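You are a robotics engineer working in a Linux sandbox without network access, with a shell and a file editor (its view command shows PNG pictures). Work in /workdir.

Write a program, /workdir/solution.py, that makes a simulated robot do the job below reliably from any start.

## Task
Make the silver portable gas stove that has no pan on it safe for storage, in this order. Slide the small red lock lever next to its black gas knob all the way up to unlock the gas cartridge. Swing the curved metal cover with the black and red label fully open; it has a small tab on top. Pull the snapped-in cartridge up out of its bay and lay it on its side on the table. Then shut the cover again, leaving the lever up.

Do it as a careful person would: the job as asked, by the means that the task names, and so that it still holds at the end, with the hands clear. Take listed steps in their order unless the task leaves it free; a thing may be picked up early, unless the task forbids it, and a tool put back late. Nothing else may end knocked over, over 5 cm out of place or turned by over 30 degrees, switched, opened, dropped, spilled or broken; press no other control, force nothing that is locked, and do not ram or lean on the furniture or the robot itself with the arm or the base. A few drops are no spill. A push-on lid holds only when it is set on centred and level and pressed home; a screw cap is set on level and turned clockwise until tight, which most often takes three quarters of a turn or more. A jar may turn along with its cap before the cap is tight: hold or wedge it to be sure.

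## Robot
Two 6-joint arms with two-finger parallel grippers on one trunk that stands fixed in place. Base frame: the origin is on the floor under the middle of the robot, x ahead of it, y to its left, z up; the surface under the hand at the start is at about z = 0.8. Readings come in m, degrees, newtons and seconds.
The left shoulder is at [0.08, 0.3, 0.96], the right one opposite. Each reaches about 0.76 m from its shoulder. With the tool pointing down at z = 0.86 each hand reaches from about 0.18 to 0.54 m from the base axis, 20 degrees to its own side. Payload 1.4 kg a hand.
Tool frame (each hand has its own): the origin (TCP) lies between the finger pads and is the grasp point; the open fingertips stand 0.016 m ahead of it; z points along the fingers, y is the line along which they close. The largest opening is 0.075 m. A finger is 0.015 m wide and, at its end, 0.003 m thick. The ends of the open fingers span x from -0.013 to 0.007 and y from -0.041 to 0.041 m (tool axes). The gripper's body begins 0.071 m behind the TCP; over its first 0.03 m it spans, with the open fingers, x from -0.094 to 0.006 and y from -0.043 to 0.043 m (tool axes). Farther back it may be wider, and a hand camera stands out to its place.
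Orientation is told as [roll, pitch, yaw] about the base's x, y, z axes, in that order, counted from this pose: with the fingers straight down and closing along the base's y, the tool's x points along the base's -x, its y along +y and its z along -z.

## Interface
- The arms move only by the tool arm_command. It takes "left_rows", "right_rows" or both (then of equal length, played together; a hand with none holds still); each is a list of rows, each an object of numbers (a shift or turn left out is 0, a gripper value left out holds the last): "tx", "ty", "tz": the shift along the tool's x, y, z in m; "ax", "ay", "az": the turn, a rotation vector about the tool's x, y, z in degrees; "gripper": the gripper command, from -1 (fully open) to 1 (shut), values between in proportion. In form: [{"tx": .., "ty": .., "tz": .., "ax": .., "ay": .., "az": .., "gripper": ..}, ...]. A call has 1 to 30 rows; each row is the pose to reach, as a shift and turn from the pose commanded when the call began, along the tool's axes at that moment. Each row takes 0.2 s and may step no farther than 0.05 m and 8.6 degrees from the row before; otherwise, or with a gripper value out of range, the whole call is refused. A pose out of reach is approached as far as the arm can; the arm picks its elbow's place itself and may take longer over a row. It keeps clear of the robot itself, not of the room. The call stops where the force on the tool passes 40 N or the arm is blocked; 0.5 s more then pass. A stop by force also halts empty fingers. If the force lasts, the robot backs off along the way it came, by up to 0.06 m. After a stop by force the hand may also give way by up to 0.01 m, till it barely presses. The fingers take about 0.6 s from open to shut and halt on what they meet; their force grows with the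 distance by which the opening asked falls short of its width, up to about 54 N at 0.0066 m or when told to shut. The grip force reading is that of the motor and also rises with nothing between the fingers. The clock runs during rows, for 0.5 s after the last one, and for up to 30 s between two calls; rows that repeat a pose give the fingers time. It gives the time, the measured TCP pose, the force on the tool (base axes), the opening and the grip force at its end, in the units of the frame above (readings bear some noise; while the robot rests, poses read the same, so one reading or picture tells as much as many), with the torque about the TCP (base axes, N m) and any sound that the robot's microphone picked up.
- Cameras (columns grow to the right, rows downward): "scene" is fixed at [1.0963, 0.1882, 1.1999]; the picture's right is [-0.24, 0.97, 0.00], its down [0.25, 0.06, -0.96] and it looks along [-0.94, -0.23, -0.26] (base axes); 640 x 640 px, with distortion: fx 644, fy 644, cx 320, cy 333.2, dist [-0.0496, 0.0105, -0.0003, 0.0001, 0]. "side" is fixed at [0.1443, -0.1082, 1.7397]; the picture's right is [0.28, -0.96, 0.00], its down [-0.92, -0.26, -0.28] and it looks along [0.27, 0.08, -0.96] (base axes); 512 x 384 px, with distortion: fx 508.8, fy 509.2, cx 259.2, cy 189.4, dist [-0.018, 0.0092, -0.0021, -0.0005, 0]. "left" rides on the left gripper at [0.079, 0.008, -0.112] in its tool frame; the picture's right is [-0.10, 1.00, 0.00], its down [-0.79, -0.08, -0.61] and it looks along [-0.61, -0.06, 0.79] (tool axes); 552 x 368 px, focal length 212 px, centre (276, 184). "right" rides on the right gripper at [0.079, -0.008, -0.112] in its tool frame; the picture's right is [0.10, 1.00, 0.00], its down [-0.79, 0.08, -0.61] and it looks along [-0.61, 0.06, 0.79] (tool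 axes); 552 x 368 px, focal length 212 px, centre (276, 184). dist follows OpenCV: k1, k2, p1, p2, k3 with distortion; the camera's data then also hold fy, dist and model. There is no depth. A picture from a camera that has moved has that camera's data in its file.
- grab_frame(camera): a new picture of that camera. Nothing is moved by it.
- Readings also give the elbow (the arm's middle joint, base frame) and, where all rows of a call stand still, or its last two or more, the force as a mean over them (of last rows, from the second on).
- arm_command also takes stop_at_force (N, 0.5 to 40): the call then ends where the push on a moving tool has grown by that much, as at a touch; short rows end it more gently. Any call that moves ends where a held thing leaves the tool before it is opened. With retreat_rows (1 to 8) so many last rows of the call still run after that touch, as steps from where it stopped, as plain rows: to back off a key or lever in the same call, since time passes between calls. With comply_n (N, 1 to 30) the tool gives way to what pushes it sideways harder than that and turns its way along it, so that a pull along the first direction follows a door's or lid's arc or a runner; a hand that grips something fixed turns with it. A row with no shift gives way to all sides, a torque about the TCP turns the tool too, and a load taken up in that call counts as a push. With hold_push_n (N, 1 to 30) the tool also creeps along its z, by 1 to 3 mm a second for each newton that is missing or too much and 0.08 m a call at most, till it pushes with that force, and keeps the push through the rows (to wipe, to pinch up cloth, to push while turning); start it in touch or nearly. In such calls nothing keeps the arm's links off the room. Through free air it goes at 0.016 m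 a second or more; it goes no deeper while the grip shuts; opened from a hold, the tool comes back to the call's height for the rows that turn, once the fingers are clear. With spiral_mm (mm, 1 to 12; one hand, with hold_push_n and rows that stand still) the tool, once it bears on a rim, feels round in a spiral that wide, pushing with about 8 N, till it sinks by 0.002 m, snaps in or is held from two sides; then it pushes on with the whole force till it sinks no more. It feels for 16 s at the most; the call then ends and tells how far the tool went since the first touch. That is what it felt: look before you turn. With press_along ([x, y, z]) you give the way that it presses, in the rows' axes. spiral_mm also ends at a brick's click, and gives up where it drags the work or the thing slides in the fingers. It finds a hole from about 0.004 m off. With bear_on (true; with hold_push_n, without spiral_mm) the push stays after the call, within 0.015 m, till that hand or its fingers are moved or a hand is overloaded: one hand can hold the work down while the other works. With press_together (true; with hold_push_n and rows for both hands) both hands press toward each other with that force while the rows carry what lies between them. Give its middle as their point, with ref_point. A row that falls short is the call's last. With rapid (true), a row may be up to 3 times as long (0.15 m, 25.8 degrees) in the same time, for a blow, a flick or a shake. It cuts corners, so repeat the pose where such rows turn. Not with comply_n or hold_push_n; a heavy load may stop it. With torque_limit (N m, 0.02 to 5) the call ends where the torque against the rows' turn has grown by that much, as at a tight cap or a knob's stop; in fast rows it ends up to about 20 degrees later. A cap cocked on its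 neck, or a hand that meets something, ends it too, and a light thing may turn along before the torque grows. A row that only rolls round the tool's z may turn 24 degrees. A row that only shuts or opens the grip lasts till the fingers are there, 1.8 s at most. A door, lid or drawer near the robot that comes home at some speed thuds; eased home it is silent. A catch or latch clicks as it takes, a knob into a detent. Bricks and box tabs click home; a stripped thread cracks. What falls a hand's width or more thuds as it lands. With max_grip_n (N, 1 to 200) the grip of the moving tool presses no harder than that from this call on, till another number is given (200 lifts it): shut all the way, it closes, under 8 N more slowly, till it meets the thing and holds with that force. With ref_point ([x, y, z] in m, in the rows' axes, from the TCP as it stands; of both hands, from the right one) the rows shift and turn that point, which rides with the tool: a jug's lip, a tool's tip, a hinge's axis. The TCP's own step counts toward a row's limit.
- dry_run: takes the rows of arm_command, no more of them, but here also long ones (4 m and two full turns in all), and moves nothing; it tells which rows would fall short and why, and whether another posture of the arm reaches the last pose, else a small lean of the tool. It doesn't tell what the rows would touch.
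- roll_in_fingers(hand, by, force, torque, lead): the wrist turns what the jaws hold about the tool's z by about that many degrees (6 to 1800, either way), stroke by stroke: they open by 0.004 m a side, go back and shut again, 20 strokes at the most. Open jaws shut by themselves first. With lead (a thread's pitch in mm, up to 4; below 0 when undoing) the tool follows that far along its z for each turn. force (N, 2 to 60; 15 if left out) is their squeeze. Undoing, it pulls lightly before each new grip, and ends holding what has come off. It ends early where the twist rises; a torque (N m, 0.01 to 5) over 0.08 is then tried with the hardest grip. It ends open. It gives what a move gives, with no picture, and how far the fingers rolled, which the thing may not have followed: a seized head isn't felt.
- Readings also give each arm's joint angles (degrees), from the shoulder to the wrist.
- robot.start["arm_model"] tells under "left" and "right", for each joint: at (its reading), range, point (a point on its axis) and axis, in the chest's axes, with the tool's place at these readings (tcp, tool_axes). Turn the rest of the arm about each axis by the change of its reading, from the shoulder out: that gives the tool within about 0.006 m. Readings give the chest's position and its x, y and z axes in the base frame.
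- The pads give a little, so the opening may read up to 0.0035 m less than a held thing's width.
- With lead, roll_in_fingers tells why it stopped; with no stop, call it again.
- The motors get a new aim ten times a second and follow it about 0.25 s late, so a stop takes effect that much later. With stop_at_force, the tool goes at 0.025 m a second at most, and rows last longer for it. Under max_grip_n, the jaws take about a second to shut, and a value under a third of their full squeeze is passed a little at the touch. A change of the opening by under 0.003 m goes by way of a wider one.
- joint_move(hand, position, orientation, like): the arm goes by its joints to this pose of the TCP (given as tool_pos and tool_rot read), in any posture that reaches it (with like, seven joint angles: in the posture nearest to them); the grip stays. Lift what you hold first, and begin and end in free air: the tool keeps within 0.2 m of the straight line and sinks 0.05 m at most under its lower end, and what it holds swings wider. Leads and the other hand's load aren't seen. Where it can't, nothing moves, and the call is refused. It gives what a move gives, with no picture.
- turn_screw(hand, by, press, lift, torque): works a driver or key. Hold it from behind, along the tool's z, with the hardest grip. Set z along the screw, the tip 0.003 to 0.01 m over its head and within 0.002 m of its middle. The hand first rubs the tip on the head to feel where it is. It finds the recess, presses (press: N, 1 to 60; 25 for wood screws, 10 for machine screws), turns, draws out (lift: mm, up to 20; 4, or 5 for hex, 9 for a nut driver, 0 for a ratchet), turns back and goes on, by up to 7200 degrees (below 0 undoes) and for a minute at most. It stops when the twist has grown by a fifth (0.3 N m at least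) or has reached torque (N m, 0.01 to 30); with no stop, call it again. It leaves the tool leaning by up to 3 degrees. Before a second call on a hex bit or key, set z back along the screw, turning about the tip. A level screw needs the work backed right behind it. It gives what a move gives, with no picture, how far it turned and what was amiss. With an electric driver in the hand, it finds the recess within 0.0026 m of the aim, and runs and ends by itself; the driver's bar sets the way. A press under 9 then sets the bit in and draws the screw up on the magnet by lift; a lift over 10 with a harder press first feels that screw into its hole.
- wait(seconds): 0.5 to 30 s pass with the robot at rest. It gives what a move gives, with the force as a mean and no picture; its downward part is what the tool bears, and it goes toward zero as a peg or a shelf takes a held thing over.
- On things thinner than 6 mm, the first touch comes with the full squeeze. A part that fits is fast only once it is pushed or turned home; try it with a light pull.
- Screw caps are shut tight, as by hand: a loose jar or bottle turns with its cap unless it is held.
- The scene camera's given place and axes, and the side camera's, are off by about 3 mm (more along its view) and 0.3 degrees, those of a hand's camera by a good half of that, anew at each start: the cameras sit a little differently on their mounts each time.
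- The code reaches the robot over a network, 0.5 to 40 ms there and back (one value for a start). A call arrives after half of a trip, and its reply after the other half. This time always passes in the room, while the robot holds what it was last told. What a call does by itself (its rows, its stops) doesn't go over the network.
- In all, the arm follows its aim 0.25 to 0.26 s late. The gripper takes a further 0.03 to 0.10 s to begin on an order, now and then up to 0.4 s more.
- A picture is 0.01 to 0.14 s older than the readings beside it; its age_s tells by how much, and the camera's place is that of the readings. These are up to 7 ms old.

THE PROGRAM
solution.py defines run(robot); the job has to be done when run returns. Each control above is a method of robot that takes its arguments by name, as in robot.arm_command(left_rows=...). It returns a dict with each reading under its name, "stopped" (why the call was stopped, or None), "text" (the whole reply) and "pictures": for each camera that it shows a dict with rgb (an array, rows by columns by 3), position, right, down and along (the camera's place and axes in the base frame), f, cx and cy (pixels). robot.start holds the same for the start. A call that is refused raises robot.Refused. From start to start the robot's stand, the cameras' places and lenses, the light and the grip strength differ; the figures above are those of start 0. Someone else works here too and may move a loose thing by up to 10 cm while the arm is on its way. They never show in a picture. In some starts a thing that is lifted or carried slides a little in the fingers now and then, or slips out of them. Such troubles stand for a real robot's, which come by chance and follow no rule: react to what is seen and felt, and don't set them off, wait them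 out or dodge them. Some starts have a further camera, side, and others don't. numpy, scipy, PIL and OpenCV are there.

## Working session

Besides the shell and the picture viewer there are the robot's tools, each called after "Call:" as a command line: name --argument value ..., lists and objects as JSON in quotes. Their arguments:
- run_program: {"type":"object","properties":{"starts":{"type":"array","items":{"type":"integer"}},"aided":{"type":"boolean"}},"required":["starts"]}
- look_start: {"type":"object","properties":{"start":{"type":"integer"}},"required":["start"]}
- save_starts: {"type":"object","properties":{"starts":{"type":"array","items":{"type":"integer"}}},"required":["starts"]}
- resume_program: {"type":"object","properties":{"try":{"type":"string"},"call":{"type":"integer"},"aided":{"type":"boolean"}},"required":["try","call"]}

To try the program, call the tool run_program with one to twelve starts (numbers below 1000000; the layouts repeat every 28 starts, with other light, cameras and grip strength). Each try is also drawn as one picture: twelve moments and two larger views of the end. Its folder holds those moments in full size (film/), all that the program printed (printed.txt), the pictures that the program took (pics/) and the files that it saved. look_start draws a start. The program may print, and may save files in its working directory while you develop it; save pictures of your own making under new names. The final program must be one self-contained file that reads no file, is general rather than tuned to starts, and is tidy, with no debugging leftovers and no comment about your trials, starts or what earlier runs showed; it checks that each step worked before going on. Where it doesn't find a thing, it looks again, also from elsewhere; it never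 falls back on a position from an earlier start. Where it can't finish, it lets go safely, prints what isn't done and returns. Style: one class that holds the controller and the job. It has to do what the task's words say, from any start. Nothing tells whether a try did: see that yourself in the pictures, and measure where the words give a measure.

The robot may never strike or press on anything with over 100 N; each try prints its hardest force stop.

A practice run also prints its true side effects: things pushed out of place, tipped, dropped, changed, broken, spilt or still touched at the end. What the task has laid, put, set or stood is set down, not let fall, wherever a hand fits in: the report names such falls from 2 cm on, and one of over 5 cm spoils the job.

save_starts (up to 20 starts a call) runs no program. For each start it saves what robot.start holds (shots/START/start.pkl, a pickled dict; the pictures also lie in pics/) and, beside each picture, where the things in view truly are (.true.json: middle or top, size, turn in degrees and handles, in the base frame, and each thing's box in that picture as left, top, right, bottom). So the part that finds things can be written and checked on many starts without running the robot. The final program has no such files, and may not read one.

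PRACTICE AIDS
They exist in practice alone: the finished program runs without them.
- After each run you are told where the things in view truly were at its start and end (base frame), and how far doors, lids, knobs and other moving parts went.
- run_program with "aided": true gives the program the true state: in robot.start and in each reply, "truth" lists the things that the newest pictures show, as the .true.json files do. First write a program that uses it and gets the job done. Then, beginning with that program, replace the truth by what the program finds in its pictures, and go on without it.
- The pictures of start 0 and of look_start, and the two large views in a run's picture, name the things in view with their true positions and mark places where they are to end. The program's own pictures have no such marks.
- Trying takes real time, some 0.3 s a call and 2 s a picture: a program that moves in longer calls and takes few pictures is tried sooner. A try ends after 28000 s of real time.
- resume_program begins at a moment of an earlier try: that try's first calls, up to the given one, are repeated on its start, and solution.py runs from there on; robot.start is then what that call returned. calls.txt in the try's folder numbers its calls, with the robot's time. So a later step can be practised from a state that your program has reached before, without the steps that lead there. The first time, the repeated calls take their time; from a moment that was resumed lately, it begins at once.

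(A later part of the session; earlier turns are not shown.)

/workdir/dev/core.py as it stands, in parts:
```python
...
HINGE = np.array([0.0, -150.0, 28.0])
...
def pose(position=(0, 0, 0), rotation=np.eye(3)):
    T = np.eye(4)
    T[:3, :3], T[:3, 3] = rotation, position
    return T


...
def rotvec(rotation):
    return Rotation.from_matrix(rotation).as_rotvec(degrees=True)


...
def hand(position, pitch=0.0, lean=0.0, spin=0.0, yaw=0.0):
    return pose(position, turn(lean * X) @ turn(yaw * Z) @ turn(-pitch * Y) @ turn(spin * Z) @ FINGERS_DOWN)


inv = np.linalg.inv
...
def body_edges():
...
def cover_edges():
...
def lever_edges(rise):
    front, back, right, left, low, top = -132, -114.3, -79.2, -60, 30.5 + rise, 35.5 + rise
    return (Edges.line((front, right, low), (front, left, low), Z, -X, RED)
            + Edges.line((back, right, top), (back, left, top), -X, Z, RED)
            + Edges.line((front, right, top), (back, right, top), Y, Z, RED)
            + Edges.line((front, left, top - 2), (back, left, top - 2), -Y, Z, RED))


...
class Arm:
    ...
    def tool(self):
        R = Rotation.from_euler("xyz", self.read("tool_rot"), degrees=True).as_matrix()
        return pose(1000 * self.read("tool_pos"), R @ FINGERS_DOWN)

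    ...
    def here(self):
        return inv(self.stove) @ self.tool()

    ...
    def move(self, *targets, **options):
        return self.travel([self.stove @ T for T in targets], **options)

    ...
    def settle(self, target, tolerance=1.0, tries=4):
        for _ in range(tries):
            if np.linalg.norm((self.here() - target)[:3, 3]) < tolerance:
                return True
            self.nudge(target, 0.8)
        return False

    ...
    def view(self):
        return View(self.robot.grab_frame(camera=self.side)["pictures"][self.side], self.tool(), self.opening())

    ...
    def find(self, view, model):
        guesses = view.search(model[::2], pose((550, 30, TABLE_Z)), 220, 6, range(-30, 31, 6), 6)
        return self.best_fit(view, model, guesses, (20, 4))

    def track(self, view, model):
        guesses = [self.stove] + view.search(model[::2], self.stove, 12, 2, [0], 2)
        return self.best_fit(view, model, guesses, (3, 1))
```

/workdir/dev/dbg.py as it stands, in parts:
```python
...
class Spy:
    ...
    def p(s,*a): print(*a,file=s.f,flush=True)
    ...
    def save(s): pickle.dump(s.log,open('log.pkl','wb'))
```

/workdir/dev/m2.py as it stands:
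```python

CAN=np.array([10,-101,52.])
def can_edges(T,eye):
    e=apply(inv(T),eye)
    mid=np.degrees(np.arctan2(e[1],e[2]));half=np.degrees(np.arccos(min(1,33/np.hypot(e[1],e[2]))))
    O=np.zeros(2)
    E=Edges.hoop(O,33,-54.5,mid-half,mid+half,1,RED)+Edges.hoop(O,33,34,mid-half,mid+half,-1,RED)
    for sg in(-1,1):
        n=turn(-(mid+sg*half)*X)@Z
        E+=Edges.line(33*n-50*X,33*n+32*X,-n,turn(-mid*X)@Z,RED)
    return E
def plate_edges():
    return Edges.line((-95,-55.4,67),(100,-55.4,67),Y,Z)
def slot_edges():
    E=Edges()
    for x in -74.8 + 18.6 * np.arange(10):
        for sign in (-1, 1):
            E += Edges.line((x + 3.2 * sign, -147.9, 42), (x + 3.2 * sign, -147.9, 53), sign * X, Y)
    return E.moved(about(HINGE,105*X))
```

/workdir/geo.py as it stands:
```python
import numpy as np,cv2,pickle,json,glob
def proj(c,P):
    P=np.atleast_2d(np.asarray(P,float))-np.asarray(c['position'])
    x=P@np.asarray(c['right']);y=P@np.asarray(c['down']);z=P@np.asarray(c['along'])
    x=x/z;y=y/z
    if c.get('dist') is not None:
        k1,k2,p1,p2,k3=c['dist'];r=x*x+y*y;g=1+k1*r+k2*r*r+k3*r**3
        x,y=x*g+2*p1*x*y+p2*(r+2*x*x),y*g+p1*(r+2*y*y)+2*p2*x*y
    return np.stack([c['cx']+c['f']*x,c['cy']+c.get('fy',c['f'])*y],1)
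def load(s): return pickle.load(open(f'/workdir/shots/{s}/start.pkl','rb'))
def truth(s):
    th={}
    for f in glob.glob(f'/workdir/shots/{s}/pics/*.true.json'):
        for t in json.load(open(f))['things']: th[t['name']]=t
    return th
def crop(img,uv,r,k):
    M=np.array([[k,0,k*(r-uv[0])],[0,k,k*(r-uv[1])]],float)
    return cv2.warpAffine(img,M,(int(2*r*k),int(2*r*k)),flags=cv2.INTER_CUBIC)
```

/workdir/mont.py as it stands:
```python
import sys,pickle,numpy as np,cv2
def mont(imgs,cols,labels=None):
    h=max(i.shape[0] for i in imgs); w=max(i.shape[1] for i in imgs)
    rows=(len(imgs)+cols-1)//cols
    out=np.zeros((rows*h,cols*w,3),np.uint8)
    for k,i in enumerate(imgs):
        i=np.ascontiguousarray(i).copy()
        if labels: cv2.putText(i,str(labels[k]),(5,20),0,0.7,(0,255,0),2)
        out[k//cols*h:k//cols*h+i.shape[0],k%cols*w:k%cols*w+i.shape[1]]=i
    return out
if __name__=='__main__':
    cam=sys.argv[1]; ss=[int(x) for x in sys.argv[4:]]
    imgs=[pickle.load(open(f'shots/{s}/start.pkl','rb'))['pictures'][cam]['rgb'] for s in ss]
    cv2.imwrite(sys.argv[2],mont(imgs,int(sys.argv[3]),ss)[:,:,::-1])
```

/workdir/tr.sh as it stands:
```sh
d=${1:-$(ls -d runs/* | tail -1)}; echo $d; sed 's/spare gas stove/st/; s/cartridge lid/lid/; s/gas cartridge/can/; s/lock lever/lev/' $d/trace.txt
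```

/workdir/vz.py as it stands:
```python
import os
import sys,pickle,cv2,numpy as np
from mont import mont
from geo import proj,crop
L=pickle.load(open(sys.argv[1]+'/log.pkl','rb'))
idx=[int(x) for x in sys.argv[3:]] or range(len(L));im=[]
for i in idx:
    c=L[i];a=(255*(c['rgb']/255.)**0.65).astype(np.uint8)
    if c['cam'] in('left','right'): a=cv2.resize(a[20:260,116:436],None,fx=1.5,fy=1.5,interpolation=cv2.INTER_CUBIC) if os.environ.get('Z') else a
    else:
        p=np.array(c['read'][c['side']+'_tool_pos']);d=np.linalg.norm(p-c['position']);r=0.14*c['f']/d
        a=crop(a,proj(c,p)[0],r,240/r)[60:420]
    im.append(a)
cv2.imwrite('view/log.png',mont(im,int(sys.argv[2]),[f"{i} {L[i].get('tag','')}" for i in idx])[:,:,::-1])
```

```bash
cd /workdir && sh tr.sh
```

```text
runs/010_start16
#1 t=91.5 n=4 [   7.1 -108.1  174.5] F [-8.4, -3.5, -7.8] w 0.0643 55.3 q [25, 40, 0, 54, 48, 92, 30]
#2 pic 0 right lev=0.0 lid=105.0 st=[0.548, 0.051, 0.849] can=[0.562, -0.057, 0.98]
track 38 84 [-4.3 -0.2 -1.4] [   2.8 -108.3  173.1] [ 0.1 -2.4 -0.2]
#3 pic 1 scene lev=0.0 lid=105.0 st=[0.548, 0.051, 0.849] can=[0.562, -0.057, 0.98]
#4 t=93.1 n=5 [  -2.9 -224.7  169.2] F [8.4, 2.2, -1.3] w 0.0643 54.8 q [14, 31, 0, 68, 46, 90, 16]
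#5 pic 2 right lev=0.0 lid=105.0 st=[0.548, 0.051, 0.849] can=[0.556, -0.173, 0.977]
#6 pic 3 scene lev=0.0 lid=105.0 st=[0.548, 0.051, 0.849] can=[0.556, -0.173, 0.977]
#7 t=95.3 n=8 [  -5.5 -338.6   78.4] F [4.2, 0.7, -0.9] w 0.0643 55.5 q [2, 30, 0, 91, 24, 89, 3]
#8 pic 4 right lev=0.0 lid=105.0 st=[0.548, 0.051, 0.849] can=[0.556, -0.282, 0.888]
#9 pic 5 scene lev=0.0 lid=105.0 st=[0.548, 0.051, 0.849] can=[0.556, -0.282, 0.888]
#10 t=96.4 n=3 [  -5.3 -339.4   69.5] F [0.1, 0.3, -0.6] w 0.0643 55.2 q [2, 30, 0, 92, 22, 89, 3]
down 8.899999999999977 [ 4.5 10.6 14.7]
#11 pic 6 right lev=0.0 lid=105.0 st=[0.548, 0.051, 0.849] can=[0.556, -0.283, 0.88]
#12 t=97.6 n=3 [  -5.3 -339.1   59.4] F [-4.3, 0.8, -0.8] w 0.0643 55.4 q [2, 31, 0, 93, 20, 89, 3]
down 10.0 [ 4.9 10.9 14.7]
#13 pic 7 right lev=0.0 lid=105.0 st=[0.548, 0.051, 0.849] can=[0.556, -0.283, 0.87]
#14 t=98.7 n=3 [  -5.3 -339.2   49.9] F [0.1, 1.1, -1.3] w 0.0643 54.3 q [2, 32, 0, 94, 18, 89, 3]
down 9.5 [ 5.3 10.8 15.2]
#15 pic 8 right lev=0.0 lid=105.0 st=[0.548, 0.051, 0.849] can=[0.557, -0.283, 0.86]
#16 t=99.9 n=3 [  -5.6 -338.8   39.2] F [-5.3, -0.7, -1.9] w 0.0643 55.0 q [2, 33, 0, 95, 16, 89, 3]
down 10.700000000000045 [ 5.5 11.2 14.5]
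#17 pic 9 right lev=0.0 lid=105.0 st=[0.548, 0.051, 0.849] can=[0.557, -0.283, 0.85]
#18 t=101.0 n=3 [  -5.9 -338.7   29.1] F [-0.1, 0.3, -0.5] w 0.0643 55.0 q [2, 34, 0, 96, 14, 89, 3]
down 10.100000000000023 [ 5.6 11.3 14.4]
#19 pic 10 right lev=0.0 lid=105.0 st=[0.548, 0.051, 0.849] can=[0.557, -0.283, 0.839]
#20 t=102.1 n=3 [  -4.7 -338.4   24.6] F [-0.6, 0.6, 0.6] w 0.0643 54.9 q [2, 35, 0, 96, 13, 89, 3]
down 4.499999999999886 [ 7.  11.6 19.9]
#21 pic 11 right lev=0.0 lid=105.0 st=[0.548, 0.051, 0.849] can=[0.558, -0.283, 0.835]
#22 t=103.3 n=3 [  -0.  -338.7   20.9] F [-3.2, 0.5, 3.5] w 0.0646 54.7 q [2, 35, 0, 97, 11, 89, 3]
down 3.5 [11.8 11.3 26.4]
#23 pic 12 right lev=0.0 lid=105.0 st=[0.548, 0.051, 0.849] can=[0.563, -0.282, 0.832]
#24 t=104.2 n=2 [   6.7 -330.7   38.2] F [-2.7, -0.8, -0.7] w 0.0646 54.3 q [2, 35, 0, 92, 16, 89, 3]
#25 pic 13 right lev=0.0 lid=105.0 st=[0.548, 0.051, 0.849] can=[0.57, -0.277, 0.849]
#26 t=105.6 n=3 [  15.6 -329.9   40.2] F [-0.8, -1.5, -1.1] w 0.0749 0.1 q [2, 36, 0, 91, 15, 89, 3]
#27 pic 14 right lev=0.0 lid=105.0 st=[0.548, 0.051, 0.849] can=[0.571, -0.275, 0.833]
#28 pic 15 scene lev=0.0 lid=105.0 st=[0.548, 0.051, 0.849] can=[0.571, -0.275, 0.833]
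#29 t=107.3 n=6 [  13.7 -330.4   84.7] F [-0.2, -0.5, -3.0] w 0.0749 0.0 q [2, 32, 0, 87, 23, 89, 3]
#30 pic 16 right lev=0.0 lid=105.0 st=[0.548, 0.051, 0.849] can=[0.571, -0.276, 0.833]
#31 t=109.3 n=7 [ -94.1 -328.7  200.2] F [2.9, 0.4, -0.4] w 0.0749 0.1 q [3, 15, 0, 82, 58, 89, 4]
#32 pic 17 right lev=0.0 lid=105.0 st=[0.548, 0.051, 0.849] can=[0.571, -0.276, 0.833]
#33 t=112.8 n=0 [ -94.  -328.2  200.4] F [0.9, -0.3, -1.3] w 0.0749 0.1 q [3, 15, 0, 82, 58, 89, 4]
#34 pic 18 right lev=0.0 lid=105.0 st=[0.548, 0.051, 0.849] can=[0.571, -0.276, 0.833]
#35 t=114.5 n=6 [-125.5 -197.   206.9] F [2.5, -0.3, 0.4] w 0.0 43.8 q [25, 11, 0, 86, 53, 101, 23]
#36 pic 19 right lev=0.0 lid=105.0 st=[0.548, 0.051, 0.849] can=[0.571, -0.276, 0.833]
track 221 282 [ 8.8 -1.7  1. ] [-116.6 -198.7  207.8] [ 1.  -2.1 -2.6]
#37 t=116.1 n=5 [ -31.2 -253.1  188.9] F [-5.1, -1.4, -1.3] w 0.0 44.2 q [6, 14, 0, 94, 29, 76, 19]
#38 pic 20 right lev=0.0 lid=105.0 st=[0.548, 0.051, 0.849] can=[0.571, -0.276, 0.833]
track 42 80 [0.6 1.4 1.1] [ -30.6 -251.7  190. ] [ 1.1 -1.9 -2.5]
#39 t=118.1 n=7 [  15.3 -246.2  132. ] F [-4.7, -0.4, 1.2] w 0.0 43.5 q [6, 26, 0, 90, 20, 76, 19]
#40 pic 21 right lev=0.0 lid=105.0 st=[0.548, 0.051, 0.849] can=[0.571, -0.276, 0.833]
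track 41 74 [-11.1  13.    1.6] [   4.2 -233.2  133.6] [ 1.4 -2.4 -2.6]
#41 pic 22 scene lev=0.0 lid=105.0 st=[0.548, 0.051, 0.849] can=[0.571, -0.276, 0.833]
#42 t=119.3 n=3 [  11.8 -217.5  130.7] F [-5.4, -0.6, 0.1] w 0.0 43.9 q [7, 28, 0, 88, 20, 76, 21]
#43 pic 23 right lev=0.0 lid=105.0 st=[0.548, 0.051, 0.849] can=[0.571, -0.276, 0.833]
#44 t=120.6 n=4 [  11.9 -199.7  144.9] F [-5.7, -0.4, -2.8] w 0.0 43.5 q [10, 28, 0, 84, 23, 78, 23]
#45 pic 24 right lev=0.0 lid=105.0 st=[0.548, 0.051, 0.849] can=[0.571, -0.276, 0.833]
#46 t=122.0 n=4 [  11.4 -178.7  161.1] F [-3.9, -1.6, -1.1] w 0.0 43.0 q [12, 28, 0, 81, 26, 80, 25]
#47 pic 25 right lev=0.0 lid=105.0 st=[0.548, 0.051, 0.849] can=[0.571, -0.276, 0.833]
#48 t=123.3 n=4 [  10.8 -157.4  167.9] F [-5.5, -1.8, -1.5] w 0.0 43.3 q [15, 30, 0, 78, 28, 81, 27]
#49 pic 26 right lev=0.0 lid=105.0 st=[0.548, 0.051, 0.849] can=[0.571, -0.276, 0.833]
#50 t=124.7 n=4 [  10.7 -131.8  170.9] F [-8.6, -2.7, -3.6] w 0.0 43.6 q [19, 33, 0, 70, 34, 88, 27]
#51 pic 27 right lev=0.0 lid=105.0 st=[0.548, 0.051, 0.849] can=[0.571, -0.276, 0.833]
#52 t=125.8 n=3 [  10.2 -113.1  168.6] F [-7.1, -3.9, -2.7] w 0.0 43.9 q [23, 37, 0, 63, 39, 94, 27]
#53 pic 28 right lev=0.0 lid=105.0 st=[0.548, 0.051, 0.849] can=[0.571, -0.276, 0.833]
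#54 t=127.0 n=3 [ 11.1 -95.9 163.8] F [-11.6, -7.7, -5.4] w 0.0 44.2 q [26, 42, 0, 54, 45, 100, 27]
#55 pic 29 right lev=0.0 lid=105.0 st=[0.548, 0.051, 0.849] can=[0.571, -0.276, 0.833]
#56 t=128.1 n=3 [ 13.1 -79.9 156.4] F [-12.6, -7.1, -4.3] w 0.0 44.2 q [29, 49, 0, 43, 52, 105, 28]
#57 pic 30 right lev=0.0 lid=105.0 st=[0.548, 0.051, 0.849] can=[0.571, -0.276, 0.833]
#58 t=129.0 n=2 [ 12.6 -69.4 145.5] F [-11.9, -7.7, -4.7] w 0.0 44.1 q [30, 51, 0, 41, 52, 106, 28]
#59 pic 31 right lev=0.0 lid=105.0 st=[0.548, 0.051, 0.849] can=[0.571, -0.276, 0.833]
#60 t=130.0 n=2 [ 13.5 -63.3 140.2] F [-2.2, -2.6, -0.9] w 0.0 43.7 q [31, 53, 0, 39, 52, 107, 29]
#61 pic 32 right lev=0.0 lid=105.0 st=[0.548, 0.051, 0.849] can=[0.571, -0.276, 0.833]
#62 t=130.7 n=1 [ 14.  -59.3 132.9] F [-8.5, -6.6, -2.5] w 0.0 44.1 q [31, 54, 0, 38, 52, 107, 29]
#63 pic 33 right lev=0.0 lid=105.0 st=[0.548, 0.051, 0.849] can=[0.571, -0.276, 0.833]
#64 pic 34 scene lev=0.0 lid=105.0 st=[0.548, 0.051, 0.849] can=[0.571, -0.276, 0.833]
#65 t=133.3 n=10 [-142.6 -127.9  250.3] F [7.5, 5.5, 5.0] w 0.0749 0.1 q [32, 25, 0, 56, 79, 99, 33]
#66 pic 35 right lev=0.0 lid=105.0 st=[0.548, 0.051, 0.849] can=[0.571, -0.276, 0.833]
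track 208 386 [ 14.4 -14.4  -1. ] [-128.2 -142.4  249.3] [ 1.7 -2.2 -2.7]
```

```bash
cd /workdir && python3 vz.py runs/010_start16 4 0 2 4 12 14 16 17 19 20 21 23 35
```

```text
(no output)
```

View /workdir/view/log.png

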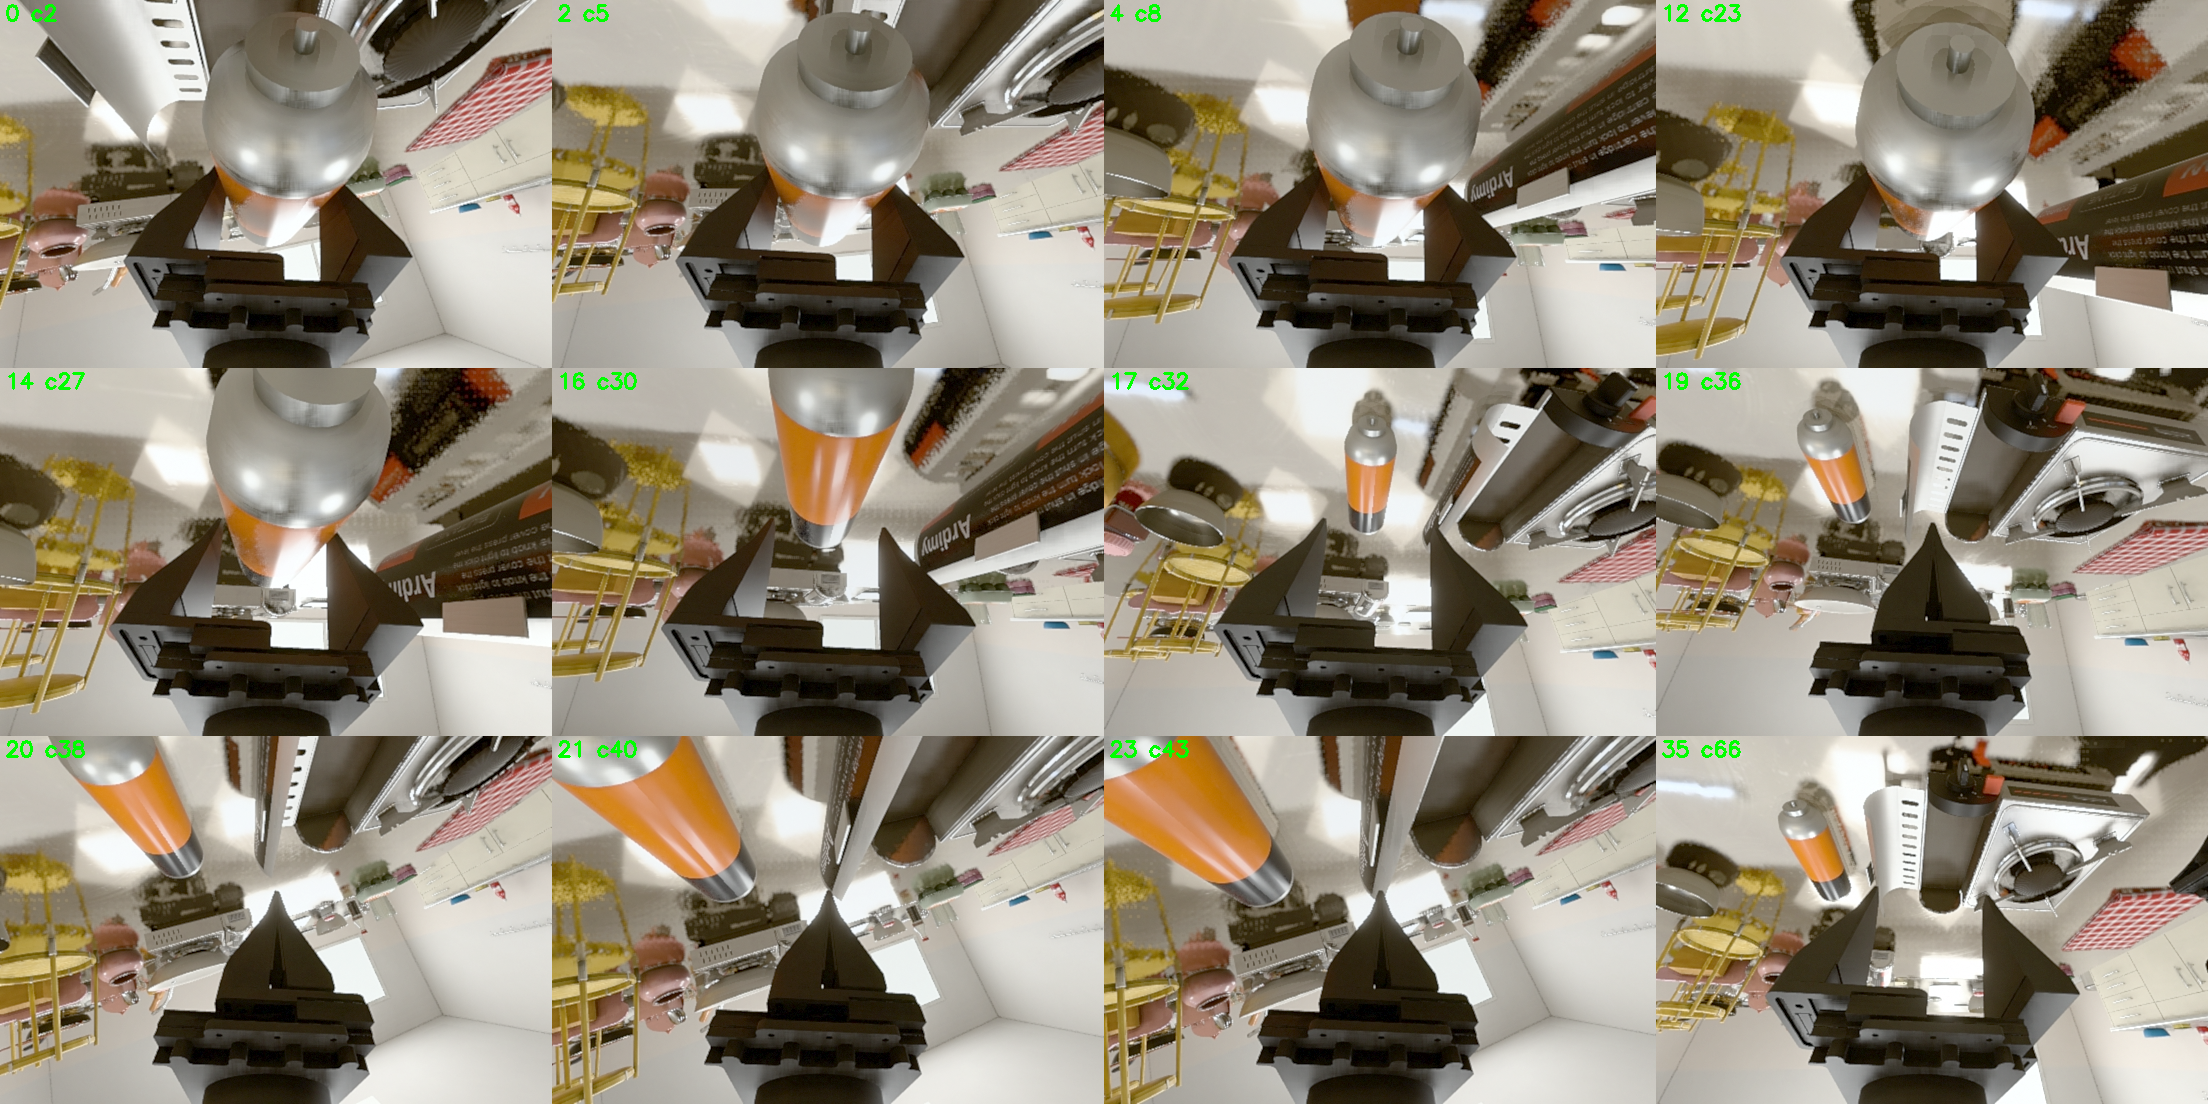

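```bash
cd /workdir && cat > dev/e7.py <<'EOF'
def run(robot):
    s=Spy(robot);a=Arm(s);s.job=a
    try:
        a.state=s.joint_move(hand='right',position=[0.4,-0.13,1.03],orientation=[0,-20,0]);a.aim=hand((400,-130,1030),20)
        B=body_edges()+lever_edges(26)+plate_edges()+slot_edges()
        n,N,a.stove=a.find(a.view(),B);s.p('find',n,N,a.stove[:3,3],rotvec(a.stove[:3,:3]),(a.tool()-a.aim)[:3,3])
        def look(M):
            v=a.view();n,N,T=a.track(v,M);d=(inv(T)@a.tool()-a.here())[:3,3];a.stove=T;s.p('track',n,N,d,a.here()[:3,3],rotvec(a.stove[:3,:3]))
        tip=np.array([0,0,16.])
        H=lambda p,l=20,t=32:hand(p,t,l)@pose(-tip)
        a.move(H((-100,-200,170),10,25),opening=0);look(B)
        a.move(H((10,-255,135)),H((10,-250,85)),step=15);a.settle(H((10,-250,85)),2,2);s.grab_frame(camera='right');s.grab_frame(camera='scene')
        def arc(al,r,l): return H(HINGE+[10,r*np.cos(np.radians(al)),r*np.sin(np.radians(al))],l)
        for al,r,l in ((140,92,20),(125,92,20),(110,92,20),(95,92,20),(80,94,20),(70,96,15),(60,98,15),(50,98,10),(42,98,10),(36,98,10),(32,98,10),(28,98,10)):
            a.move(arc(al,r,l),step=8);s.p(al,(a.here()@pose(tip))[:3,3],(arc(al,r,l)@pose(tip))[:3,3]);s.grab_frame(camera='right')
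        s.grab_frame(camera='scene')
        a.move(H((0,-70,140),10),hand((-150,-130,230),15),opening=75);look(body_edges()+lever_edges(26)+cover_edges())
    finally: s.save()
EOF
cat dev/core.py dev/m2.py dev/dbg.py dev/e7.py > solution.py; tail -1 runs/010_start16/calls.txt
```

```text
213 133.3 s grab_frame
```

Call:
resume_program --try "010_start16" --call 213 --aided true

```text
start 16: the program ran to its end; ended at 156 s after 35 calls; force stops 0; side effects: none; picture: runs/011_start16/film.png
truly, at the start (base frame, m): spare gas stove lock lever middle [0.426, -0.017, 0.832], slid to 0.026 (shut 0.0, open 0.026); spare gas stove cartridge lid middle [0.556, -0.06, 0.873], turned to -0.0 degrees (shut 0.0, open 105.0); spare gas stove middle [0.55, 0.052, 0.849], turned -90.0 degrees; spare gas stove gas knob middle [0.427, -0.054, 0.847], turned to -0.0 degrees (shut 0.0, open -150.0); gas cartridge middle [0.56, -0.049, 0.852], turned -90.0 degrees; steel bowl middle [0.69, -0.595, 0.83], turned 90.0 degrees
truly, at the end (base frame, m): spare gas stove lock lever middle [0.423, -0.016, 0.858], slid to 0.0 (shut 0.0, open 0.026); spare gas stove cartridge lid middle [0.552, -0.062, 0.873], turned to -0.0 degrees (shut 0.0, open 105.0); spare gas stove middle [0.548, 0.051, 0.849], turned -91.0 degrees; spare gas stove gas knob middle [0.422, -0.053, 0.847], turned to -0.0 degrees (shut 0.0, open -150.0); gas cartridge middle [0.571, -0.276, 0.833], turned -88.0 degrees
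truly, parts that move: spare gas stove lock lever slides from 0 (shut) to 26 (open) mm: 26 at the start, 0 to 26 on the way, 0 at the end; spare gas stove cartridge lid turns from 0 (shut) to 105 (open) degrees: -0 at the start, -0 to 105 on the way, -0 at the end; spare gas stove gas knob turns from 0 (shut) to -150 (open) degrees: -0 at the start, -0 to -0 on the way, -0 at the end
```

```bash
cd /workdir && sh tr.sh; python3 -c "
from geo import *
m=load(0)['arm_model'];print(m['right']);print([k for k in load(0)])"
```

```text
runs/011_start16
#1 t=134.2 n=0 [ 400.4 -127.8 1027.6] F [5.5, 4.2, 4.4] w 0.0749 0.0 q [28, 18, 0, 72, 72, 99, 27]
#2 pic 0 right lev=0.0 lid=105.0 st=[0.548, 0.051, 0.849] can=[0.571, -0.276, 0.833]
find 241 271 [562.5  50.8 817.6] [ 0.1 -2.2 -3.3] [ 0.4  2.2 -2.4]
#3 t=136.5 n=3 [-106.8 -200.4  183.7] F [8.0, 3.8, 4.5] w 0.0 39.5 q [21, 12, 0, 89, 50, 92, 26]
#4 pic 1 right lev=0.0 lid=105.0 st=[0.548, 0.051, 0.849] can=[0.571, -0.276, 0.833]
track 221 282 [0.7 1.1 0.8] [-106.1 -199.3  184.5] [ 0.3 -2.4 -3.3]
#5 t=139.7 n=13 [   3.4 -254.1  104.6] F [1.3, 0.3, 2.0] w 0.0 39.6 q [6, 26, 0, 93, 22, 78, 19]
#6 t=140.4 n=1 [   2.2 -255.2   99.4] F [0.4, -0.1, 2.3] w 0.0 39.6 q [6, 27, 0, 93, 22, 78, 19]
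#7 pic 2 right lev=0.0 lid=105.0 st=[0.548, 0.051, 0.849] can=[0.571, -0.276, 0.833]
#8 pic 3 scene lev=0.0 lid=105.0 st=[0.548, 0.051, 0.849] can=[0.571, -0.276, 0.833]
#9 t=141.7 n=4 [  -1.  -229.7  100.5] F [-6.4, -1.5, -0.2] w 0.0 39.1 q [9, 27, 0, 92, 22, 80, 21]
140 [   7.4 -225.1   87.7] [  10.  -220.5   87.1]
#10 pic 4 right lev=0.0 lid=104.7 st=[0.548, 0.051, 0.849] can=[0.571, -0.276, 0.833]
#11 t=143.1 n=4 [   0.5 -212.6  116.8] F [-6.8, -1.9, -0.7] w 0.0 39.4 q [11, 27, 0, 88, 26, 82, 23]
125 [   9. -208.  104.] [  10.  -202.8  103.4]
#12 pic 5 right lev=0.0 lid=92.6 st=[0.548, 0.051, 0.849] can=[0.571, -0.276, 0.833]
#13 t=144.4 n=4 [   2.  -190.8  128.5] F [-6.1, -2.6, -1.0] w 0.0 39.1 q [14, 28, 0, 85, 28, 84, 25]
110 [  10.6 -186.2  115.8] [  10.  -181.5  114.5]
#14 pic 6 right lev=0.0 lid=78.6 st=[0.548, 0.051, 0.849] can=[0.571, -0.276, 0.833]
#15 t=145.8 n=4 [   2.6 -166.6  136.3] F [-7.3, -2.9, -1.9] w 0.0 39.3 q [17, 29, 0, 81, 30, 85, 27]
95 [  11.2 -161.9  123.6] [  10.  -158.   119.6]
#16 pic 7 right lev=0.0 lid=64.9 st=[0.548, 0.051, 0.849] can=[0.571, -0.276, 0.833]
#17 t=147.1 n=4 [   2.6 -141.   136.6] F [-10.4, -4.5, -3.0] w 0.0 39.1 q [20, 32, 0, 78, 31, 87, 30]
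80 [  11.1 -136.3  124. ] [  10.  -133.7  120.6]
#18 pic 8 right lev=0.0 lid=50.5 st=[0.548, 0.051, 0.849] can=[0.571, -0.276, 0.833]
#19 t=148.2 n=3 [   1.2 -123.   136.2] F [-4.3, -2.3, -0.3] w 0.0 39.3 q [23, 35, 0, 72, 36, 93, 30]
70 [   9.8 -119.4  123.3] [  10.  -117.2  118.2]
#20 pic 9 right lev=0.0 lid=41.8 st=[0.548, 0.051, 0.849] can=[0.571, -0.276, 0.833]
#21 t=149.4 n=3 [   1.9 -106.3  130.6] F [-3.3, -2.8, -0.5] w 0.0 39.5 q [25, 37, 0, 69, 36, 94, 31]
60 [  10.5 -102.7  117.6] [  10.  -101.   112.9]
#22 pic 10 right lev=0.0 lid=32.1 st=[0.548, 0.051, 0.849] can=[0.571, -0.276, 0.833]
#23 t=150.5 n=3 [  2.2 -89.5 122.5] F [2.3, 0.8, 0.8] w 0.0 39.5 q [28, 42, 0, 61, 42, 99, 31]
50 [ 10.8 -87.  109.2] [ 10.  -87.  103.1]
#24 pic 11 right lev=0.0 lid=22.2 st=[0.548, 0.051, 0.849] can=[0.571, -0.276, 0.833]
#25 t=151.4 n=2 [  0.1 -81.7 110.9] F [-4.8, -3.1, -0.4] w 0.0 39.6 q [29, 44, 0, 60, 41, 100, 32] heard: thud
42 [  8.6 -79.3  97.5] [ 10.  -77.2  93.6]
#26 pic 12 right lev=0.0 lid=-0.0 st=[0.548, 0.051, 0.849] can=[0.571, -0.276, 0.833]
#27 t=152.4 n=2 [ -0.4 -76.1 102.8] F [-3.0, -2.5, -1.1] w 0.0 39.4 q [30, 45, 0, 60, 41, 100, 32]
36 [  8.  -73.7  89.3] [ 10.  -70.7  85.6]
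#28 pic 13 right lev=0.0 lid=-0.0 st=[0.548, 0.051, 0.849] can=[0.571, -0.276, 0.833]
#29 t=153.1 n=1 [ -0.8 -71.5  97. ] F [-5.9, -3.4, -0.1] w 0.0 39.0 q [30, 46, 0, 60, 40, 100, 33]
32 [  7.7 -69.1  83.6] [ 10.  -66.9  79.9]
#30 pic 14 right lev=0.0 lid=-0.0 st=[0.548, 0.051, 0.849] can=[0.571, -0.276, 0.833]
#31 t=153.9 n=1 [  0.7 -68.3  95.2] F [-6.7, -5.3, -1.4] w 0.0 38.9 q [30, 46, 0, 60, 39, 100, 33]
28 [  9.2 -65.9  81.9] [ 10.  -63.5  74. ]
#32 pic 15 right lev=0.0 lid=-0.0 st=[0.548, 0.051, 0.849] can=[0.571, -0.276, 0.833]
#33 pic 16 scene lev=0.0 lid=-0.0 st=[0.548, 0.051, 0.849] can=[0.571, -0.276, 0.833]
#34 t=156.4 n=10 [-146.  -130.2  225.7] F [-4.6, -3.9, -3.8] w 0.0749 0.0 q [34, 30, 0, 53, 84, 100, 36]
#35 pic 17 right lev=0.0 lid=-0.0 st=[0.548, 0.051, 0.849] can=[0.571, -0.276, 0.833]
track 356 375 [ 1.2 -4.   6.8] [-144.8 -134.2  232.5] [ 1.4 -2.3 -2.7]
{'at': [0.28, 26.79, 0.0, 93.26, 59.89, 90.41, -0.22], 'range': [[-148.0, 173.0], [-88.0, 118.0], [0.0, 0.0], [2.0, 175.0], [-88.0, 88.0], [2.0, 178.0], [-118.0, 118.0]], 'point': [[0.06, -0.3, -0.0409], [0.08, -0.2999, 0.0], [0.08, -0.2999, 0.0], [0.199, -0.2993, 0.2357], [0.4411, -0.2981, 0.1649], [0.4807, -0.298, 0.091], [0.4412, -0.2984, 0.0556]], 'axis': [[0.0, 0.0, 1.0], [-0.0048, 1.0, 0.0], [0.0, 0.0, 0.0], [-0.0048, 1.0, 0.0], [-0.0048, 1.0, 0.0], [-1.0, -0.0048, -0.001], [0.0011, -0.0071, -1.0]], 'slides': [False, False, False, False, False, False, False], 'tcp': [0.3974, -0.2997, -0.0754], 'tool_axes': [[-1.0, -0.0087, -0.001], [-0.0087, 0.9999, -0.0071], [0.0011, -0.0071, -1.0]]}
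['stopped', 'text', 'time', 'left_tool_pos', 'left_tool_rot', 'left_ft_force', 'left_wrist_torque', 'left_grip_width', 'left_finger_force', 'left_joint angles', 'left_elbow', 'right_tool_pos', 'right_tool_rot', 'right_ft_force', 'right_wrist_torque', 'right_grip_width', 'right_finger_force', 'right_joint angles', 'right_elbow', 'chest position', 'chest axes', 'pictures', 'arm_model']
```

```bash
cd /workdir && sh tr.sh runs/006_start16 | cut -c1-170; python3 vz.py runs/006_start16 3 1 2 3 4 6 12 18 20 21
```

```text
runs/006_start16
#1 t=3.6 n=15 [ 402.5  -80.2 1050.7] F [-7.9, -6.9, -8.6] w 0.075 0.2 q [33, 30, 0, 49, 86, 98, 32]
#2 pic 0 right lev=0.026 lid=-0.0 st=[0.55, 0.052, 0.849] can=[0.56, -0.049, 0.852]
find 358 374 [564.6  61.  812.2] [ 1.3 -2.4 -1.5]
#3 t=8.6 n=16 [-168.   -68.4   75.5] F [-0.4, 0.3, 4.3] w 0.0196 0.1 q [62, 34, 0, 126, -40, 144, -62]
#4 pic 1 right lev=0.026 lid=-0.0 st=[0.55, 0.052, 0.849] can=[0.56, -0.049, 0.852]
track 55 80 [13.1  1.7 -0.7] [-154.9  -66.7   74.7] [ 3.4 -2.  -2.7]
#5 t=9.8 n=3 [-156.6  -69.4   41.1] F [-1.9, -2.0, 3.3] w 0.0196 0.0 q [62, 40, 0, 126, -44, 144, -60]
#6 pic 2 right lev=0.026 lid=-0.0 st=[0.55, 0.052, 0.849] can=[0.56, -0.049, 0.852]
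track 35 40 [ 6.8  1.5 -2. ] [-149.8  -67.9   39. ] [ 3.6 -1.9 -2.8]
#7 t=10.5 n=1 [-153.4  -66.8   38.8] F [0.0, -4.1, 3.7] w 0.0196 0.1 q [63, 40, 0, 126, -44, 145, -58]
#8 t=11.2 n=1 [-154.4  -66.4   39. ] F [0.9, 0.3, 0.7] w 0.0196 0.1 q [63, 40, 0, 126, -44, 145, -58]
#9 t=12.0 n=1 [-155.3  -66.5   38.2] F [1.7, 2.3, -1.4] w 0.0196 0.1 q [63, 40, 0, 126, -43, 145, -58]
#10 t=12.7 n=1 [-155.8  -68.5   37.1] F [2.0, 2.6, -2.2] w 0.0196 0.0 q [63, 40, 0, 126, -44, 145, -58]
#11 pic 3 right lev=0.026 lid=-0.0 st=[0.55, 0.052, 0.849] can=[0.56, -0.049, 0.852]
track 35 39 [ 1.   0.6 -0.8] [-154.7  -67.9   36.3] [ 3.8 -1.7 -2.7]
#12 t=13.4 n=1 [-156.2  -69.    35.7] F [1.9, 1.7, -4.7] w 0.0196 0.0 q [63, 40, 0, 126, -43, 145, -58]
#13 t=14.2 n=1 [-157.4  -68.8   38. ] F [1.8, 1.6, -1.8] w 0.0196 0.0 q [64, 40, 0, 127, -43, 146, -58]
#14 t=15.0 n=1 [-157.1  -69.1   38.1] F [1.0, 0.8, -2.4] w 0.0196 0.1 q [64, 40, 0, 127, -43, 146, -58]
#15 t=15.7 n=1 [-156.9  -69.3   38.5] F [0.9, -0.3, -2.9] w 0.0196 0.1 q [64, 40, 0, 127, -43, 146, -58]
#16 t=17.2 n=5 [-135.   -66.6   41.4] F [-1.9, -1.7, 1.7] w 0.0196 0.1 q [60, 40, 0, 124, -44, 143, -60]
#17 pic 4 right lev=0.0259 lid=-0.0 st=[0.551, 0.052, 0.849] can=[0.56, -0.049, 0.852]
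track 30 33 [-0.4  0.6 -0.9] [-135.4  -66.    40.5] [ 3.6 -1.5 -2.7]
#18 t=18.0 n=1 [-135.   -66.2   39.9] F [-4.7, -2.8, 3.7] w 0.0196 0.0 q [60, 41, 0, 124, -45, 143, -61]
#19 t=18.7 n=1 [-135.1  -66.8   36.5] F [-3.8, -4.3, 4.1] w 0.0196 0.1 q [60, 41, 0, 124, -45, 143, -61]
#20 pic 5 right lev=0.0259 lid=-0.0 st=[0.551, 0.052, 0.849] can=[0.56, -0.049, 0.852]
track 36 39 [0.5 0.5 0.7] [-134.6  -66.2   37.2] [ 3.6 -1.3 -2.7]
#21 t=20.0 n=1 [-133.5  -66.4   36.5] F [-4.8, -3.4, 3.5] w 0.0107 20.3 q [60, 42, 0, 124, -45, 143, -61]
#22 pic 6 right lev=0.026 lid=-0.0 st=[0.551, 0.052, 0.849] can=[0.56, -0.049, 0.852]
track 8 15 [-4.5  2.9  0.8] [-138.   -63.5   37.3] [ 3.7 -1.2 -2.7]
#23 pic 7 scene lev=0.026 lid=-0.0 st=[0.551, 0.052, 0.849] can=[0.56, -0.049, 0.852]
#24 t=20.8 n=1 [-137.8  -63.4   37.8] F [-2.7, -0.7, -1.9] w 0.0107 20.6 q [60, 41, 0, 124, -45, 143, -61]
#25 pic 8 right lev=0.026 lid=-0.0 st=[0.551, 0.052, 0.849] can=[0.56, -0.049, 0.852]
#26 t=21.5 n=1 [-138.1  -63.1   38.3] F [-0.3, 1.4, -5.0] w 0.0107 20.9 q [60, 41, 0, 124, -44, 142, -60]
#27 pic 9 right lev=0.026 lid=-0.0 st=[0.551, 0.052, 0.849] can=[0.56, -0.049, 0.852]
#28 t=22.3 n=1 [-137.8  -63.1   38.8] F [-0.3, 1.4, -4.9] w 0.0111 21.8 q [60, 40, 0, 124, -43, 142, -60]
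#29 pic 10 right lev=0.0258 lid=-0.0 st=[0.551, 0.052, 0.849] can=[0.56, -0.049, 0.852]
#30 t=23.0 n=1 [-137.7  -63.3   39.6] F [1.0, 3.0, -7.6] w 0.0113 23.1 q [60, 40, 0, 124, -42, 142, -60]
#31 pic 11 right lev=0.0256 lid=-0.0 st=[0.551, 0.052, 0.849] can=[0.56, -0.049, 0.852]
#32 t=23.8 n=1 [-138.   -62.8   41.6] F [1.2, 3.6, -8.5] w 0.0114 23.3 q [60, 39, 0, 124, -41, 141, -59]
#33 pic 12 right lev=0.0237 lid=-0.0 st=[0.551, 0.052, 0.849] can=[0.56, -0.049, 0.852]
#34 t=24.5 n=1 [-137.3  -62.3   49.2] F [0.9, 3.2, -5.8] w 0.0114 23.1 q [60, 38, 0, 124, -39, 141, -59]
#35 pic 13 right lev=0.0159 lid=-0.0 st=[0.551, 0.052, 0.849] can=[0.56, -0.049, 0.852]
#36 t=25.2 n=1 [-137.3  -61.7   53.9] F [0.8, 2.2, -5.4] w 0.0114 23.3 q [60, 37, 0, 124, -38, 141, -59]
#37 pic 14 right lev=0.0113 lid=-0.0 st=[0.551, 0.052, 0.849] can=[0.56, -0.049, 0.852]
#38 t=26.0 n=1 [-137.2  -61.7   58.9] F [1.4, 1.9, -5.8] w 0.0114 22.8 q [60, 36, 0, 124, -37, 141, -59]
#39 pic 15 right lev=0.0064 lid=-0.0 st=[0.551, 0.052, 0.849] can=[0.56, -0.049, 0.852]
#40 t=26.7 n=1 [-136.9  -61.7   65.3] F [-0.6, 1.1, -6.5] w 0.0114 22.9 q [60, 35, 0, 124, -36, 141, -60] heard: click
#41 pic 16 right lev=-0.0 lid=-0.0 st=[0.551, 0.052, 0.849] can=[0.56, -0.049, 0.852]
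#42 t=27.4 n=1 [-137.   -61.6   65.4] F [1.5, 2.0, -7.6] w 0.0114 22.9 q [60, 35, 0, 124, -36, 141, -60]
#43 pic 17 right lev=-0.0 lid=-0.0 st=[0.551, 0.052, 0.849] can=[0.56, -0.049, 0.852]
#44 pic 18 scene lev=-0.0 lid=-0.0 st=[0.551, 0.052, 0.849] can=[0.56, -0.049, 0.852]
#45 t=28.2 n=1 [-137.   -61.6   64.5] F [-1.5, -1.4, -0.2] w 0.0114 22.9 q [60, 35, 0, 124, -36, 141, -60]
#46 t=29.1 n=1 [-137.9  -62.5   63.3] F [-2.2, -1.4, 0.6] w 0.0202 0.0 q [60, 35, 0, 124, -36, 141, -59]
#47 t=30.1 n=2 [-163.3  -61.8   73.3] F [1.7, 2.5, -0.5] w 0.0201 0.0 q [64, 32, 0, 126, -34, 145, -57]
#48 pic 19 right lev=0.0 lid=-0.0 st=[0.551, 0.052, 0.849] can=[0.56, -0.049, 0.852]
track 67 76 [ 4.9 -4.8 -2.4] [-158.4  -66.6   71. ] [ 4.1 -0.9 -2.5]
#49 t=33.6 n=15 [-161.1  -79.7  161.9] F [-2.8, -2.3, -3.3] w 0.0201 0.0 q [45, 17, 0, 89, 50, 110, 44]
#50 pic 20 right lev=0.0 lid=-0.0 st=[0.551, 0.052, 0.849] can=[0.56, -0.049, 0.852]
track 243 285 [-13.3  -5.8   1.2] [-174.3  -85.5  163.1] [ 2.7 -2.5 -1.8]Traceback (most recent call last):
  File "/workdir/vz.py", line 8, in <module>
    c=L[i];a=(255*(c['rgb']/255.)**0.65).astype(np.uint8)
      ~^^^
IndexError: list index out of range
```

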